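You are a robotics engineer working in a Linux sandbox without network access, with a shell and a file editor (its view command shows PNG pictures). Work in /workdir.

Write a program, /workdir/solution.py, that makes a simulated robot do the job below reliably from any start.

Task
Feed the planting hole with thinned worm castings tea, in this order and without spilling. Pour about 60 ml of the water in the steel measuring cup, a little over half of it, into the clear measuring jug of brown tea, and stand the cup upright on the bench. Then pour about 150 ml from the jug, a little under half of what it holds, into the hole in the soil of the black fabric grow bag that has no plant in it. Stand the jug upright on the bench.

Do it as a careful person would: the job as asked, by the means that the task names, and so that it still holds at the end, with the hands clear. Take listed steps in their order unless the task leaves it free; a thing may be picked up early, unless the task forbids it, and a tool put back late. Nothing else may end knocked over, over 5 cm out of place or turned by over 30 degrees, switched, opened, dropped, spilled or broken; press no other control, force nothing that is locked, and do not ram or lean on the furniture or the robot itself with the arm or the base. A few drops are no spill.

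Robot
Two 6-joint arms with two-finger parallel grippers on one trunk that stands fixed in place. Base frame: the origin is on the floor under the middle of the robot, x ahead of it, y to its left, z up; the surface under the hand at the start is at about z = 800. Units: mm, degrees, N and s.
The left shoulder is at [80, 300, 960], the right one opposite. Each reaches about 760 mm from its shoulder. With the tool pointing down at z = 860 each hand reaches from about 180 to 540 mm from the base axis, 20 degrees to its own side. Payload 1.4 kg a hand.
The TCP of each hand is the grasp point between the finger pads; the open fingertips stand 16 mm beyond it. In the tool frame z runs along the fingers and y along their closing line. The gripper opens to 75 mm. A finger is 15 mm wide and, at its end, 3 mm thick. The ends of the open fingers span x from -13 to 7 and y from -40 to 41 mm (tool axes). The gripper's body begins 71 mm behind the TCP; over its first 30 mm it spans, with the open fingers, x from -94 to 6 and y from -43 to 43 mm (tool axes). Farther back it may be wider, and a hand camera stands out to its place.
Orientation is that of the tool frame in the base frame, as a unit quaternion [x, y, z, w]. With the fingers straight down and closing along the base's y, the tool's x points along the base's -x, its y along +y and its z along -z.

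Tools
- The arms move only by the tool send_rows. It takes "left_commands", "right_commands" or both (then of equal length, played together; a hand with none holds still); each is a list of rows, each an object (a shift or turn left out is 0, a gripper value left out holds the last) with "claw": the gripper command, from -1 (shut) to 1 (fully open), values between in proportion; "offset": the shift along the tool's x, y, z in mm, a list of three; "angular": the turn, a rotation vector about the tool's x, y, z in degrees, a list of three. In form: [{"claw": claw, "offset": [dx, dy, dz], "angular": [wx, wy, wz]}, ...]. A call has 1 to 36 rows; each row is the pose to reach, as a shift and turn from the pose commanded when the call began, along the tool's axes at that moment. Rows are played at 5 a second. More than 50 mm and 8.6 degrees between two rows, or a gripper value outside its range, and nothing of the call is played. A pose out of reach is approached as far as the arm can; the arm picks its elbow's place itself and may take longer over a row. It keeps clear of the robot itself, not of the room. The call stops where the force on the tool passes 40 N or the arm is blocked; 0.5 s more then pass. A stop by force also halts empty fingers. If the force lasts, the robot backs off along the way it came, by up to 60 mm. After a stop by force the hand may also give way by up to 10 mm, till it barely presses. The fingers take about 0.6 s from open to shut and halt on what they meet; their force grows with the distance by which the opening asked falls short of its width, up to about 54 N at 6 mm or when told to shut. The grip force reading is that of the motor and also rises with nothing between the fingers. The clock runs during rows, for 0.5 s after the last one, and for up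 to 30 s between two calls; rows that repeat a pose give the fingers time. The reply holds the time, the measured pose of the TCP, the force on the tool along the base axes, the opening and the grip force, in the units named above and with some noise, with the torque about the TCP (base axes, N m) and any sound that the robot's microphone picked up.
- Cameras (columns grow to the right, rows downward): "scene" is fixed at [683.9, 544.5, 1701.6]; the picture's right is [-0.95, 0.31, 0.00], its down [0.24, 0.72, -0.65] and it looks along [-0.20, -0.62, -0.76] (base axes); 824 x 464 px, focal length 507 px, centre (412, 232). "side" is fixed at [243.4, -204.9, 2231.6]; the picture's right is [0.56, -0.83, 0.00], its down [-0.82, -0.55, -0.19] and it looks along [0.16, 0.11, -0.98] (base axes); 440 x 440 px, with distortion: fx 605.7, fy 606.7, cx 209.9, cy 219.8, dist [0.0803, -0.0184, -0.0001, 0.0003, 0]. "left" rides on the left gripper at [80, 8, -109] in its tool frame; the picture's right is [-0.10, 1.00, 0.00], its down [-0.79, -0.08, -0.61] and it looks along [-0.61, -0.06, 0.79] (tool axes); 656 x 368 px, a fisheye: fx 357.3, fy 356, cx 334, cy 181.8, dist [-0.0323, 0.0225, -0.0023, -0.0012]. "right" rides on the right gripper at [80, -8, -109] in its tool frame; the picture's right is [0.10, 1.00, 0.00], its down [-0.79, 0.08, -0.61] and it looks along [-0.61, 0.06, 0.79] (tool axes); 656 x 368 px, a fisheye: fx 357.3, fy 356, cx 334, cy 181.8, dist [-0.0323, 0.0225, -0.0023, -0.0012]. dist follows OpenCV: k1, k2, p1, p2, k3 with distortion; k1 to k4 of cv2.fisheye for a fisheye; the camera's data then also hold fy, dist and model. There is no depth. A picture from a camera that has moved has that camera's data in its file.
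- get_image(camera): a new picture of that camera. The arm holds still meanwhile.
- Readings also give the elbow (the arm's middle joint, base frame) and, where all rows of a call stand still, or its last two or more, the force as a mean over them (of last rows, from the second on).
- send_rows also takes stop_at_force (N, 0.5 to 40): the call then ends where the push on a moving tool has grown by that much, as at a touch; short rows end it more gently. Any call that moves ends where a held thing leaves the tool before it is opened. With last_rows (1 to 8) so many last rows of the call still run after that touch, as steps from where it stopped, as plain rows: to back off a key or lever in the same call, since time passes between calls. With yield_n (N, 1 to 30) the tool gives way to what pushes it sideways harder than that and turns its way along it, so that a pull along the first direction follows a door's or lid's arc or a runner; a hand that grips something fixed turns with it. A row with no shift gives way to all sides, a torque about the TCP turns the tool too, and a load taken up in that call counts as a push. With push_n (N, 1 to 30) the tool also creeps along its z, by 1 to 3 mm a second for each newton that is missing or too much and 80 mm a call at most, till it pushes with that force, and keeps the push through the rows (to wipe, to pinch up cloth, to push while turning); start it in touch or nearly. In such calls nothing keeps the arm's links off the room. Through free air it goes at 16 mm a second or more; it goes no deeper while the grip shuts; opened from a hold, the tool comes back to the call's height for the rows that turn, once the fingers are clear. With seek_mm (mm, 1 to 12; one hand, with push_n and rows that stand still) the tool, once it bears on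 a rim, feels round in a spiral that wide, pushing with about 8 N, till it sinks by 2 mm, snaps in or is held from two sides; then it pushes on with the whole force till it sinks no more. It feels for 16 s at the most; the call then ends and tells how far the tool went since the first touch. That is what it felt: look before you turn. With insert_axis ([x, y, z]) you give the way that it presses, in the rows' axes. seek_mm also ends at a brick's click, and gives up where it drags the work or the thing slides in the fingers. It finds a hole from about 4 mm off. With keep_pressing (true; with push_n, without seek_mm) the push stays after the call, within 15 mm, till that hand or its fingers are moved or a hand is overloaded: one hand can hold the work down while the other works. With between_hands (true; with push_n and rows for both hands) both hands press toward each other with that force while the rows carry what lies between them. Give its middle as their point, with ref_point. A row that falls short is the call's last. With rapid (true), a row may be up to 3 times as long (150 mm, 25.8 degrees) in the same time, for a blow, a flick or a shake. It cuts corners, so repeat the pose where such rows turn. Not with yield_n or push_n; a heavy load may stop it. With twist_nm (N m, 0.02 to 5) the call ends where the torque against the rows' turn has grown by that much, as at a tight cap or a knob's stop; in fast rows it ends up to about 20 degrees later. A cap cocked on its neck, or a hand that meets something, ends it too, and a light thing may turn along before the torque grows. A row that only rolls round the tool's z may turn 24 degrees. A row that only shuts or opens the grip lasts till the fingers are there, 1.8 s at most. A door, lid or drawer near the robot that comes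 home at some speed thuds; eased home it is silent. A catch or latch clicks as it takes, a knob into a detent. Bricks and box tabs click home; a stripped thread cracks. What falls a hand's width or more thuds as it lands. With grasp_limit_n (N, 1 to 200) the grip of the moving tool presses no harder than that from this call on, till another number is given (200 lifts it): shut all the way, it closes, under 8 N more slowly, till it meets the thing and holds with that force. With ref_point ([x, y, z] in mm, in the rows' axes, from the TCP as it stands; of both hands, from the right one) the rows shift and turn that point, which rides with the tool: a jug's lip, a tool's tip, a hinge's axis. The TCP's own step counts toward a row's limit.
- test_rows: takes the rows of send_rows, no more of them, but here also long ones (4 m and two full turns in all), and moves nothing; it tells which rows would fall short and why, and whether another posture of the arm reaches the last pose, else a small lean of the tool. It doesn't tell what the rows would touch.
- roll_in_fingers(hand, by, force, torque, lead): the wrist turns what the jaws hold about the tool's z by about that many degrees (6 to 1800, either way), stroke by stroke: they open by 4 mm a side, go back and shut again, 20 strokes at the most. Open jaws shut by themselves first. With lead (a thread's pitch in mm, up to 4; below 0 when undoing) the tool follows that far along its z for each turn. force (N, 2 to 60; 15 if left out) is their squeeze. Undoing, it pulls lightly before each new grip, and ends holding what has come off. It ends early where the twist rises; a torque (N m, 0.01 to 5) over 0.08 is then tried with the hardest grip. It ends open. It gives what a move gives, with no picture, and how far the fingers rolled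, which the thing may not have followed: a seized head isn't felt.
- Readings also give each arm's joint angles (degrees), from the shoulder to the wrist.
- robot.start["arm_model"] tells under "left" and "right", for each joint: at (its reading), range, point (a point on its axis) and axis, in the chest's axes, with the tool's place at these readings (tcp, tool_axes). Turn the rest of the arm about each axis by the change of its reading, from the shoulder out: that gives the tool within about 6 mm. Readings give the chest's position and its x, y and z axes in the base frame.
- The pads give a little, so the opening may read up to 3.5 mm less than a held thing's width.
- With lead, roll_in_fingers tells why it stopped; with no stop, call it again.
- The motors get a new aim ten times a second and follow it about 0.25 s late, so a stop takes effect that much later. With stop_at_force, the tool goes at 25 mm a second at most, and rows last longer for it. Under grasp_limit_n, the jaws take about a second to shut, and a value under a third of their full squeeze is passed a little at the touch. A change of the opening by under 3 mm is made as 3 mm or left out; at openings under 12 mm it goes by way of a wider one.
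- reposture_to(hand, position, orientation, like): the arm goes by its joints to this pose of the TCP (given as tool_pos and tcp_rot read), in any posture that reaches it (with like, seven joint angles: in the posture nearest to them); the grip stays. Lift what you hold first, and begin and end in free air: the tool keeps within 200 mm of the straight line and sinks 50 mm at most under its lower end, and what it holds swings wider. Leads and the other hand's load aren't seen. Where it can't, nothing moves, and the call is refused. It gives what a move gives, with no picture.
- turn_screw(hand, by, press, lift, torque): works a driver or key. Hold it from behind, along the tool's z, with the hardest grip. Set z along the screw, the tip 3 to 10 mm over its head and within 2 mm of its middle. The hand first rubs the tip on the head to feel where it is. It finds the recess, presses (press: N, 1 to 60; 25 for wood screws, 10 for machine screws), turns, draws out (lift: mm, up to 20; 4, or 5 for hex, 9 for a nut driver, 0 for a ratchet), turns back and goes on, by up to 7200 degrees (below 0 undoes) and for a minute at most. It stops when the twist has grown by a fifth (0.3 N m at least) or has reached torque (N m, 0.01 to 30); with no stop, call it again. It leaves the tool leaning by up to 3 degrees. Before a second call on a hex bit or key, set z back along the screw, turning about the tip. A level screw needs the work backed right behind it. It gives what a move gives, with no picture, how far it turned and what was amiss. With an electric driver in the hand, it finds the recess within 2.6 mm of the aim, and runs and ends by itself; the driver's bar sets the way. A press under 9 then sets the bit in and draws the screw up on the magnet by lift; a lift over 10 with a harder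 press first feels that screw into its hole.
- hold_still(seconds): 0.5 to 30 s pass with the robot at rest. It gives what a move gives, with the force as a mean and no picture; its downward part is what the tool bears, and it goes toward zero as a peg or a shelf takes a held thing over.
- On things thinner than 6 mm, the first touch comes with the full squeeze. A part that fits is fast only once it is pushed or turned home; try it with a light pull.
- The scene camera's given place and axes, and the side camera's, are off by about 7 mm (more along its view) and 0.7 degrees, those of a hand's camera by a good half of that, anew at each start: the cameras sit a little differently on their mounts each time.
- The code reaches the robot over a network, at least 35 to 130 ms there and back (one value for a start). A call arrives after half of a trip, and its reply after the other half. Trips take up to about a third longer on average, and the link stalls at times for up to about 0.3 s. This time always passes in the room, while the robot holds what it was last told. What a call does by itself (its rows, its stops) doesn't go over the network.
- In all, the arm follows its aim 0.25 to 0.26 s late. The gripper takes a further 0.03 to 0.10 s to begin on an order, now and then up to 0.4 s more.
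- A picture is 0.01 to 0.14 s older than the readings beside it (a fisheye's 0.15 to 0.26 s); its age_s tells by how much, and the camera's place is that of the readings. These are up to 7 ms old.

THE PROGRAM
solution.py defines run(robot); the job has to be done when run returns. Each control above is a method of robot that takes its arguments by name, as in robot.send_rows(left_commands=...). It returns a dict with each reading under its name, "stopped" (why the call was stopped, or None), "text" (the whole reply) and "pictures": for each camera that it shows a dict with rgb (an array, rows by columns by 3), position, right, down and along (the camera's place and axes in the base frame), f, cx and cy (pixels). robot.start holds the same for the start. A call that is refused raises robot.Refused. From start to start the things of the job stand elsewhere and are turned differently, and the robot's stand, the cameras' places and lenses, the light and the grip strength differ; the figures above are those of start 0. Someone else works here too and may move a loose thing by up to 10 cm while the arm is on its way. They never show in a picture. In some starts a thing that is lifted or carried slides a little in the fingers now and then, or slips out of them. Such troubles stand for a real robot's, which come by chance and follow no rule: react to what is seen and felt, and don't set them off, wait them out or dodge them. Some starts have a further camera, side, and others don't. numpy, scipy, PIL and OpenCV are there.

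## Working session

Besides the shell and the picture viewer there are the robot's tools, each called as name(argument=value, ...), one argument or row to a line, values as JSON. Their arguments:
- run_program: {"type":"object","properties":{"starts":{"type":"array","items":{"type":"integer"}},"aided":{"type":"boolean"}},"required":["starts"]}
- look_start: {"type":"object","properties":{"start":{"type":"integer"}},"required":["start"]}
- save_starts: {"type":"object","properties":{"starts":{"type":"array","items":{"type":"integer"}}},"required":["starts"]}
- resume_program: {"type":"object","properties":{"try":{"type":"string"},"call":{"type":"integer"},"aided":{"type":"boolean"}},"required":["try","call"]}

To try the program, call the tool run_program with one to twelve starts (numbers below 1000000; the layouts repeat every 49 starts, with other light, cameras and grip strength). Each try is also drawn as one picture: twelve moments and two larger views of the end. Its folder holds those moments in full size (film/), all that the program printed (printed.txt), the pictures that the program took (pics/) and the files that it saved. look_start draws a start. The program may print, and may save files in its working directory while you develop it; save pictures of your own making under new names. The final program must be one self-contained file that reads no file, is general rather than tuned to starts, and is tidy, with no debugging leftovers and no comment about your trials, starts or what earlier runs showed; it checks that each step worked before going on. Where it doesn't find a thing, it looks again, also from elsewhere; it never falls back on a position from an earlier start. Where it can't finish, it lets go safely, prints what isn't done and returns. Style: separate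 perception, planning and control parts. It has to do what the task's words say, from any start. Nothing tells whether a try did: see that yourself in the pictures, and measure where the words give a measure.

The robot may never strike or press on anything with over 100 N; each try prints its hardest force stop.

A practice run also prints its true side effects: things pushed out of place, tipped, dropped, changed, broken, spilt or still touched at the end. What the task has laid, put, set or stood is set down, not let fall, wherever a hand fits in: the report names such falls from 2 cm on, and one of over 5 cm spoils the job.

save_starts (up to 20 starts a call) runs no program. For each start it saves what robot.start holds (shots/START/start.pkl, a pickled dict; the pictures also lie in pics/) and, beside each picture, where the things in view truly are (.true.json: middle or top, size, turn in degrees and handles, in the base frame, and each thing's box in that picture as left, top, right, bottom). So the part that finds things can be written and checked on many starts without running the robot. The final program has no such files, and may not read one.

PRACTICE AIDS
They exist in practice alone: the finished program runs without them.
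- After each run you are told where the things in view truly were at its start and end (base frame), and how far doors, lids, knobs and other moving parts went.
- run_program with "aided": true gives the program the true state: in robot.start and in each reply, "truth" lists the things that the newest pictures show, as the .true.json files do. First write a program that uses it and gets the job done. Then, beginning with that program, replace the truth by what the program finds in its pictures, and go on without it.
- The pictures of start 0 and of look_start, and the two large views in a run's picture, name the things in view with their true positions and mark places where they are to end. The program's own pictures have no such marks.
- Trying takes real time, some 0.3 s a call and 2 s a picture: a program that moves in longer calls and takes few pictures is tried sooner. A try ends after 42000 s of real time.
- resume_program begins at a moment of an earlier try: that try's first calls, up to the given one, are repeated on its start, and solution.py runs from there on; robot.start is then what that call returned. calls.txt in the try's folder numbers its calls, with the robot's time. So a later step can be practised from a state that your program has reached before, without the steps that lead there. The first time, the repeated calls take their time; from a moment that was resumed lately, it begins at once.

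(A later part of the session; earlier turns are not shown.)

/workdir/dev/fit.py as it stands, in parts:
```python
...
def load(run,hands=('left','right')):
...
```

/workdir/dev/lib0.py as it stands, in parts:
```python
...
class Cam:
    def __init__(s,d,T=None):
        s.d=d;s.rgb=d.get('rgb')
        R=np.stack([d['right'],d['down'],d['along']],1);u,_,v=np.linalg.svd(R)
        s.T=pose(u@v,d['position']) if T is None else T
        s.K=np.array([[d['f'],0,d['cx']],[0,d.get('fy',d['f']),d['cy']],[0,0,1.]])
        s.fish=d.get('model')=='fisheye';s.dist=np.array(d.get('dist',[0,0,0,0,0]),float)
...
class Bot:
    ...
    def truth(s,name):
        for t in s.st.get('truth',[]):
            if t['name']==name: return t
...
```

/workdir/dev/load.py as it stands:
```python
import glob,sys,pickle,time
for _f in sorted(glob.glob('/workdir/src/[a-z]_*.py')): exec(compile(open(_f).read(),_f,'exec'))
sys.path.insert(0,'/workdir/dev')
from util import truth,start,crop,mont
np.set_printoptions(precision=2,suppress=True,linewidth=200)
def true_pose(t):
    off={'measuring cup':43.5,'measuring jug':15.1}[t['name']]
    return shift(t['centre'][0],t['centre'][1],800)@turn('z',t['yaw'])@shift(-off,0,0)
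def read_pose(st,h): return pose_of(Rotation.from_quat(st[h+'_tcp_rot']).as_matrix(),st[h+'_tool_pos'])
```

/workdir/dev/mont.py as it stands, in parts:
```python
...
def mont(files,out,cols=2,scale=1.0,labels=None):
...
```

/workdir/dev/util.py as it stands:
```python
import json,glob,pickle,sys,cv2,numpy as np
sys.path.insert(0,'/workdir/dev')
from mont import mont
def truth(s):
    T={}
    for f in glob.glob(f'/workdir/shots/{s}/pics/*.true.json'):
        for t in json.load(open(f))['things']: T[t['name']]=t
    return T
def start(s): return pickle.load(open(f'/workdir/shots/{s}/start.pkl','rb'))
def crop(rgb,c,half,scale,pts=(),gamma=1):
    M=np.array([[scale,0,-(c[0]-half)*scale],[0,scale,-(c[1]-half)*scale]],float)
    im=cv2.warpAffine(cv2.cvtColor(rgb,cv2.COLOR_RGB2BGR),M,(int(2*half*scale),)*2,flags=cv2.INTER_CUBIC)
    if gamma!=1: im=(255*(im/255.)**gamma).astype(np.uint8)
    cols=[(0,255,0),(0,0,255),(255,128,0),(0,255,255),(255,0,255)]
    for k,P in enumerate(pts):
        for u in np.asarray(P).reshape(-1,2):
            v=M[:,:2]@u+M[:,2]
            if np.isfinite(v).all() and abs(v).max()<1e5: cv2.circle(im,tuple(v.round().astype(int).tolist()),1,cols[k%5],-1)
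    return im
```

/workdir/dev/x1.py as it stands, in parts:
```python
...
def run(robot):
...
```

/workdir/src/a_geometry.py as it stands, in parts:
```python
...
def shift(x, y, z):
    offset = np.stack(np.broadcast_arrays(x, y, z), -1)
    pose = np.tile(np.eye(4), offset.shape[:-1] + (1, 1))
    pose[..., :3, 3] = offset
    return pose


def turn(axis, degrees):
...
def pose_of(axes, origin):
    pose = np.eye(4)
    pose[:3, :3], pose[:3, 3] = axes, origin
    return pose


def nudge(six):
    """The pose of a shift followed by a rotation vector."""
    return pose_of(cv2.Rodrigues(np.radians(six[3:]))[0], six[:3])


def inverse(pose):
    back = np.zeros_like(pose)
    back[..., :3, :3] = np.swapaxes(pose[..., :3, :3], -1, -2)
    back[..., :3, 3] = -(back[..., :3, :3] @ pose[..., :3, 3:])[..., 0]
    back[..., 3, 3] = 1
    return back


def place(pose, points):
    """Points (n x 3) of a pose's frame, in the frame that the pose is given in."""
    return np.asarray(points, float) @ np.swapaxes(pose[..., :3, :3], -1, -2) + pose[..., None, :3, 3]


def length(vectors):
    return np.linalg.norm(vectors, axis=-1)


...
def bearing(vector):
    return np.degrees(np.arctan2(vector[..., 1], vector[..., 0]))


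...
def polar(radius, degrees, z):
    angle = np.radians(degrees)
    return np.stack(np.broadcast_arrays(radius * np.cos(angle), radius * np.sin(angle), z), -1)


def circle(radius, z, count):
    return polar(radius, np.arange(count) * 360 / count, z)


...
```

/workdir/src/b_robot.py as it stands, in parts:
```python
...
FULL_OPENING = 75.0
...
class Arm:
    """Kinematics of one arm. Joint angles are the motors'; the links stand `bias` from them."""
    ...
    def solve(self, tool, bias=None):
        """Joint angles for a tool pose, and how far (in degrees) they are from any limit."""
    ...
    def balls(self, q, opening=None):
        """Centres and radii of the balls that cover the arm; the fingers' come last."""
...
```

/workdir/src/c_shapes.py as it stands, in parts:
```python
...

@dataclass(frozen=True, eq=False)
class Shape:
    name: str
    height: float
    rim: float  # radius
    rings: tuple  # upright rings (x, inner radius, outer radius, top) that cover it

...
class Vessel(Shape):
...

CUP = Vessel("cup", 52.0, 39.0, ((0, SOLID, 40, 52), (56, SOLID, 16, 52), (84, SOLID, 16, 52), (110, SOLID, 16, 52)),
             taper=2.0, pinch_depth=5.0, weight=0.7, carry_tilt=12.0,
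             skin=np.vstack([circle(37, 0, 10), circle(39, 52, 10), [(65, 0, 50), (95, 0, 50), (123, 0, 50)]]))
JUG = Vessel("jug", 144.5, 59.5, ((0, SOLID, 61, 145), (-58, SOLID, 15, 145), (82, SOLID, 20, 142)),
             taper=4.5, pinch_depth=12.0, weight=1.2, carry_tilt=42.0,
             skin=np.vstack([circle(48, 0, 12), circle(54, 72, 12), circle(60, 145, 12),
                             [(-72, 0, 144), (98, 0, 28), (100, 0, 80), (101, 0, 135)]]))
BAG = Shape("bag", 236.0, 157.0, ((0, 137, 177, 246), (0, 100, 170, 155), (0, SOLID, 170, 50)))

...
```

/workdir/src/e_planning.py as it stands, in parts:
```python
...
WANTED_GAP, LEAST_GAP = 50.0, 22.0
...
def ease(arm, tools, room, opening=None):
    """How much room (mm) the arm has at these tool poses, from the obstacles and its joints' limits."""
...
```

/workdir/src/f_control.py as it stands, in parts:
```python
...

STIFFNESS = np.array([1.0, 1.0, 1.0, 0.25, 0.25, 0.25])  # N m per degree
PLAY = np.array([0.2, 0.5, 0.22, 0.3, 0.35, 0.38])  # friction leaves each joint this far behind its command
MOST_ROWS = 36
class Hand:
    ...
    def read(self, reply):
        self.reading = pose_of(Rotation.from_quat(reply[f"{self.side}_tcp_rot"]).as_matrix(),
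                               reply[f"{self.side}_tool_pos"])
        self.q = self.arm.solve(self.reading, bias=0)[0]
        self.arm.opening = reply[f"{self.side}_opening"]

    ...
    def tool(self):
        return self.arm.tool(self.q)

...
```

```bash
cd /workdir && python3 - <<'E'
s=open('src/f_control.py').read()
s=s.replace("STIFFNESS = np.array([1.0, 1.0, 1.0, 0.25, 0.25, 0.25])","STIFFNESS = np.radians([80, 80, 80, 10, 10, 10])").replace("PLAY = np.array([0.2, 0.5, 0.22, 0.3, 0.35, 0.38])","PLAY = np.array([0.2, 0.5, 0.3, 0.22, 0.3, 0.33])")
open('src/f_control.py','w').write(s)
s=open('src/c_shapes.py').read()
s=s.replace("weight=1.2","weight=1.5")
open('src/c_shapes.py','w').write(s)
E
cat >> src/e_planning.py <<'E'
def viewpoints(arm, camera, targets, room, distance, elevation, count=6000):
    """Joint angles from which a hand's camera shows all the targets (points), and their ease."""
    rng = np.random.default_rng(0)
    far, up = rng.uniform(*distance, count), rng.uniform(*elevation, count)
    aimed = (shift(*targets.mean(0)) @ turn("z", rng.uniform(0, 360, count)) @ turn("y", 90 + up) @ shift(0, 0, -far)
             @ turn("z", rng.uniform(-10, 190, count))
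             @ turn("x", rng.uniform(-22, 8, count)) @ turn("y", rng.uniform(-15, 15, count)))
    aimed = aimed[camera.shows(place(inverse(aimed), targets)).all(-1)]
    tools = aimed @ inverse(camera.seat())
    score = ease(arm, tools, room, FULL_OPENING)
    keep = score > LEAST_GAP
    return arm.solve(tools[keep])[0], score[keep], aimed[keep, :3, 3]


E
cat > src/d_perception.py <<'E'
# ======================================================================================
# Perception. Outlines of the things are fitted to edges in the pictures. All the sightings
# together tell where the things are and how the arms' joints and the cameras are off.
# ======================================================================================

class Unknown:
    """Some numbers to be estimated, with a first guess and its spread."""

    def __init__(self, guess, spread):
        self.guess = np.array(guess, float)
        self.spread = np.broadcast_to(np.array(spread, float), self.guess.shape)
        self.value = self.guess.copy()


def adjust(sightings, unknowns, rounds=3):
    """Fit the unknowns to the sightings by robust least squares."""
    unknowns = list(dict.fromkeys(unknowns))
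    ends = np.cumsum([len(u.value) for u in unknowns])
    columns = {u: np.arange(end - len(u.value), end) for u, end in zip(unknowns, ends)}
    blocks = []
    for sighting in sightings:
        mine = [u for u in sighting.unknowns() if u in columns]
        misfit, slopes = sighting.misfit(), []
        for unknown in mine:
            for k in range(len(unknown.value)):
                unknown.value[k] += 0.01
                slopes.append((sighting.misfit() - misfit) / 0.01)
                unknown.value[k] -= 0.01
        if mine:
            blocks.append((sighting, np.concatenate([columns[u] for u in mine]), np.array(slopes)))
    firmness = np.concatenate([u.spread for u in unknowns]) ** -2.0
    for done in range(rounds):
        normal = np.diag(firmness)
        pull = firmness * np.concatenate([u.value - u.guess for u in unknowns])
        for sighting, index, slopes in blocks:
            misfit = sighting.misfit()
            scale = max(sighting.noise, 1.5 * np.median(np.abs(misfit)))
            weighted = slopes / (1 + (misfit / scale) ** 2) / sighting.noise ** 2 / EDGES_PER_CLUE
            normal[np.ix_(index, index)] += weighted @ slopes.T
            pull[index] += weighted @ misfit
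        step = np.linalg.solve(normal, pull)
        for unknown in unknowns:
            unknown.value -= step[columns[unknown]]


EDGES_PER_CLUE = 6  # neighbouring edge points err alike, so this many count as one


def sample(image, pixels):
    return ndimage.map_coordinates(image, [pixels[..., 1], pixels[..., 0]], order=1, mode="nearest")


class Camera:
    """A camera's lens and its seat, in the room or on an arm's tool."""

    def __init__(self, name, data, arm=None, reading=np.eye(4)):
        self.name, self.arm = name, arm
        self.size = np.array(data["rgb"].shape[1::-1])
        self.focal = np.array([data["f"], data.get("fy", data["f"])])
        self.centre = np.array([data["cx"], data["cy"]])
        self.dist = np.array(data.get("dist", np.zeros(5)), float)
        self.fisheye = data.get("model") == "fisheye"
        u, _, v = np.linalg.svd(np.stack([data["right"], data["down"], data["along"]], 1))
        self.given = inverse(reading) @ pose_of(u @ v, data["position"])
        self.error = Unknown(np.zeros(6), (2.5, 2.5, 4, 0.3, 0.3, 0.3) if arm else (5, 5, 9, 0.5, 0.5, 0.5))
        self.bias = None
        self.open_view = np.ones(self.size[::-1], np.uint8)
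        if arm:
            self.bias = Unknown(np.zeros(6), (1.0, 1.5, 1.5, 2.5, 1.5, 1.5))
            arm.bias = self.bias.value
            centres, radii = arm.balls(np.zeros(6), FULL_OPENING)
            self.open_view = self.unhidden(place(inverse(arm.tool(np.zeros(6)) @ self.given), centres), radii)

    def seat(self):
        return self.given @ nudge(self.error.value)

    def project(self, points):
        """Pixels of points in the camera's frame; those far out of view land outside the picture."""
        k, off_axis = self.dist, length(points[..., :2]) + 1e-9
        angle = np.arctan2(off_axis, points[..., 2])
        if self.fisheye:
            t = np.minimum(angle, 1.3) ** 2
            radius = angle * (1 + t * (k[0] + t * (k[1] + t * (k[2] + t * k[3]))))
        else:
            t = np.tan(np.minimum(angle, 0.8)) ** 2
            radius = np.tan(np.minimum(angle, 1.4)) * (1 + t * (k[0] + t * (k[1] + t * k[4])))
        return points[..., :2] * (radius / off_axis)[..., None] * self.focal + self.centre

    def unhidden(self, centres, radii):
        """Mask of the pixels that balls in the camera's frame leave free."""
        mask = np.ones(self.size[::-1], np.uint8)
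        for centre, radius in zip(centres, radii):
            if length(centre) > 1.2 * radius and centre[2] > 0:
                facing = turn("z", bearing(centre)) @ turn("y", np.degrees(np.arccos(centre[2] / length(centre))))
                rim = place(facing, circle(radius, np.sqrt(centre @ centre - radius ** 2), 16))
                cv2.fillConvexPoly(mask, cv2.convexHull(self.project(rim).astype(np.int32)), 0)
        return mask

    def covers(self, pixels, mask, border=4):
        inside = ((pixels > border) & (pixels < self.size - 1 - border)).all(-1)
        at = np.clip(pixels.round().astype(int), 0, self.size - 1)
        return inside & (mask[at[..., 1], at[..., 0]] > 0)

    def shows(self, points):
        return self.covers(self.project(points), self.open_view, border=20)


class Picture:
    """A picture, the joint angles that it was taken at, and the parts of it that the arms leave free."""

    def __init__(self, camera, rgb, q, centres, radii):
        self.camera, self.q = camera, q
        self.wobble = Unknown(np.zeros(6), (0.15, 0.15, 0.15, 0.3, 0.4, 0.9)) if camera.arm else None  # backlash
        self.free = camera.unhidden(place(inverse(self.pose()), centres), radii)
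        rgb = cv2.GaussianBlur(rgb.astype(np.float32), (0, 0), 0.7)
        bright = rgb[..., 1] >= np.percentile(rgb[..., 1], 90)
        self.rgb = rgb / np.median(rgb[bright], 0)  # the bench comes out about white
        self.shade = self.rgb[..., 1].copy()

    def pose(self):
        camera = self.camera
        if camera.arm is None:
            return camera.seat()
        return camera.arm.tool(self.q + self.wobble.value) @ camera.seat()

    def project(self, points):
        return self.camera.project(place(inverse(self.pose()), points))

    def covers(self, pixels):
        return self.camera.covers(pixels, self.free)

    def unknowns(self):
        return [u for u in (self.camera.error, self.camera.bias, self.wobble) if u is not None]

    def slopes(self, blur, faint):
        """The brightness gradient, scaled to length one at edges that are well over `faint`."""
        down, right = np.gradient(np.log(cv2.GaussianBlur(self.shade, (0, 0), blur) + 0.15))
        norm = np.sqrt(down ** 2 + right ** 2 + faint ** 2)
        return right / norm, down / norm

    def across(self, points, ahead):
        """Pixels of points on curves, and the unit normals to the right of the way towards `ahead`."""
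        pixels, onward = self.project(points), self.project(ahead)
        along = onward - pixels
        return pixels, along[..., ::-1] * [-1, 1] / (length(along)[..., None] + 1e-9)


class Thing:
    """Where a thing is believed to be. What shows of it is a cone: all of the bag or cup, the jug's tea."""

    def __init__(self, shape, position, top=None, lifted=False):
        self.shape = shape
        self.position = Unknown(position, (40, 40, 15 if lifted else 0.3))
        self.top = top or Unknown([shape.cone.top], shape.cone.top_spread)
        self.yaw = 0.0
        self.yaw_votes = np.zeros(len(YAWS))

    def pose(self):
        return shift(*self.position.value) @ turn("z", self.yaw)

    def surface(self, azimuth, fraction, position=None):
        cone = self.shape.cone
        z = cone.floor + fraction * (self.top.value[0] - cone.floor)
        position = self.position.value if position is None else position
        return position[..., None, :] + polar(cone.radius + cone.flare * z, azimuth, z)

    def silhouette(self, eye, count, position=None):
        """Azimuths and fractions of the height of points on the outline seen from `eye`, and which are real."""
        cone = self.shape.cone
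        eye = eye - (self.position.value if position is None else position)
        near = np.degrees(np.arccos(np.clip((cone.radius + cone.flare * eye[..., 2]) / length(eye[..., :2]), -1, 1)))
        near = near[..., None]
        around, rungs = np.linspace(-180, 180, count, endpoint=False) + 0 * near, np.linspace(0.2, 0.8, count // 12)
        sides = np.repeat([-1, 1], len(rungs)) * near
        azimuth = bearing(eye)[..., None] + np.concatenate([around, sides], -1)
        fraction = np.concatenate([np.abs(around) >= near, np.tile(rungs, 2) + 0 * near], -1)
        return azimuth, fraction, np.concatenate([np.isfinite(around), np.abs(sides) > 20], -1)

    def outline(self, picture, count, position=None):
        """Azimuths, fractions, pixels, outward normals and visibility of the outline in a picture."""
        azimuth, fraction, real = self.silhouette(picture.pose()[:3, 3], count, position)
        pixels, normals = picture.across(self.surface(azimuth, fraction, position),
                                         self.surface(azimuth + 0.5, fraction, position))
        return azimuth, fraction, pixels, normals, real & picture.covers(pixels)


YAWS = np.arange(-180, 180, 2.0)


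class Sighting:
    """The edges found along a thing's outline in a picture, within `reach` pixels of where it should be."""

    def __init__(self, picture, thing, reach):
        self.picture, self.thing, self.top = picture, thing, thing.top
        azimuth, fraction, pixels, normals, visible = thing.outline(picture, 72)
        steps = np.arange(-reach - 1, reach + 1.01, 0.5)
        rise = np.gradient(sample(picture.shade, pixels[:, None] + steps[:, None] * normals[:, None]), 0.5, axis=1)
        before, here, after = rise[:, :-2], rise[:, 1:-1], rise[:, 2:]
        peaks = np.where((here >= before) & (here > after), here * np.exp(-0.5 * (steps[1:-1] / reach) ** 2), 0)
        pick = np.arange(len(pixels)), peaks.argmax(1)
        before, here, after = before[pick], here[pick], after[pick]
        offset = steps[1:-1][pick[1]] + 0.25 * np.clip((before - after) / (before - 2 * here + after - 1e-9), -2, 2)
        found = visible & (peaks[pick] > 0.012)
        self.azimuth, self.fraction, self.normals = azimuth[found], fraction[found], normals[found]
        self.edges = (pixels + offset[:, None] * normals)[found]
        self.visible = visible.mean()
        self.size = np.sqrt(cv2.contourArea(cv2.convexHull(pixels.astype(np.float32))) / np.pi)  # radius in pixels
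        self.noise = 0.3 + thing.shape.cone.roughness * self.size
        self.count = max(visible.sum(), 1)

    def unknowns(self):
        return self.picture.unknowns() + [self.thing.position, self.top]

    def misfit(self):
        pixels = self.picture.project(self.thing.surface(self.azimuth, self.fraction))
        return ((pixels - self.edges) * self.normals).sum(-1)

    def agreement(self):
        """The share of the visible outline that lies on an edge."""
        return (np.abs(self.misfit()) < 2.5 * self.noise).sum() / self.count


E
python3 - <<'E'
s=open('/workdir/src/c_shapes.py').read()
s=s.replace('''@dataclass(frozen=True, eq=False)
class Shape:
    name: str
    height: float
    rim: float  # radius
''','''@dataclass(frozen=True)
class Cone:
    """The part of a thing that shows dark against the bench; its radius at height z is radius + flare * z."""
    radius: float
    flare: float
    floor: float
    top: float
    top_spread: float
    roughness: float  # how far it is from that shape, as a share of its size


@dataclass(frozen=True, eq=False)
class Shape:
    name: str
    height: float
    rim: float  # radius
    cone: Cone
''')
s=s.replace('Vessel("cup", 52.0, 39.0, (','Vessel("cup", 52.0, 39.0, Cone(37, 0.04, 0, 52, 0.3, 0.003),\n             (')
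s=s.replace('Vessel("jug", 144.5, 59.5, (','Vessel("jug", 144.5, 59.5, Cone(46.46, 0.08, 5.2, 46, 8, 0),\n             (')
s=s.replace('Shape("bag", 236.0, 157.0, (','Shape("bag", 236.0, 157.0, Cone(156, 0.03, 5, 232, 4, 0.03),\n            (')
open('/workdir/src/c_shapes.py','w').write(s)
E
cat > dev/data.py <<'E'
exec(open('/workdir/dev/load.py').read())
def rig(st):
    arms={h:Arm(h) for h in ('left','right')}
    cams={n:Camera(n,d,arms.get(n),read_pose(st,n) if n in arms else np.eye(4)) for n,d in st['pictures'].items()}
    return arms,cams
def mkpic(arms,cams,name,d,st):
    qs={h:arms[h].solve(read_pose(st,h),0)[0] for h in arms}
    B=[arms[h].balls(qs[h],st[h+'_opening']) for h in arms]
    return Picture(cams[name],d['rgb'],qs.get(name),np.vstack([b[0] for b in B]),np.concatenate([b[1] for b in B]))
def dataset(run):
    s=int(run.split('start')[1]);arms,cams=rig(start(s%49));L=pickle.load(open(run+'/log.pkl','rb'))
    return arms,cams,[mkpic(arms,cams,e['cam'],e['pic'],e['st']) for e in L],truth(s%49)
def true_things(T):
    out={}
    for sh,n in ((CUP,'measuring cup'),(JUG,'measuring jug')):
        if n in T: out[sh]=Thing(sh,true_pose(T[n])[:3,3]);out[sh].yaw=T[n]['yaw']
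    out[BAG]=Thing(BAG,[*T['open grow bag']['centre'][:2],800]);return out
def show(p,things=(),gamma=.8):
    im=(np.clip(p.rgb[...,::-1]*.9,0,1)**gamma*255).astype(np.uint8).copy();im[p.free==0,0]=160
    for t in things:
        _,_,px,n,v=t.outline(p,36)
        for a,b in zip(px[v],n[v]): cv2.line(im,tuple(a.round().astype(int).tolist()),tuple((a+4*b).round().astype(int).tolist()),(0,255,0),1)
    return im
E
cat > /tmp/a.py <<'E'
exec(open('dev/data.py').read())
arms,cams,P,T=dataset('runs/009_start39');th=true_things(T)
ims=[show(P[i],th.values()) for i in (0,5,18,22)]
for s in (0,39):
    st=start(s);a,c=rig(st);ims.append(cv2.resize(show(mkpic(a,c,'scene',st['pictures']['scene'],st),true_things(truth(s)).values()),(656,368)))
mont(ims,'/tmp/m.png',2,1.2)
E
python3 /tmp/a.py
```

```text
(no output)
```

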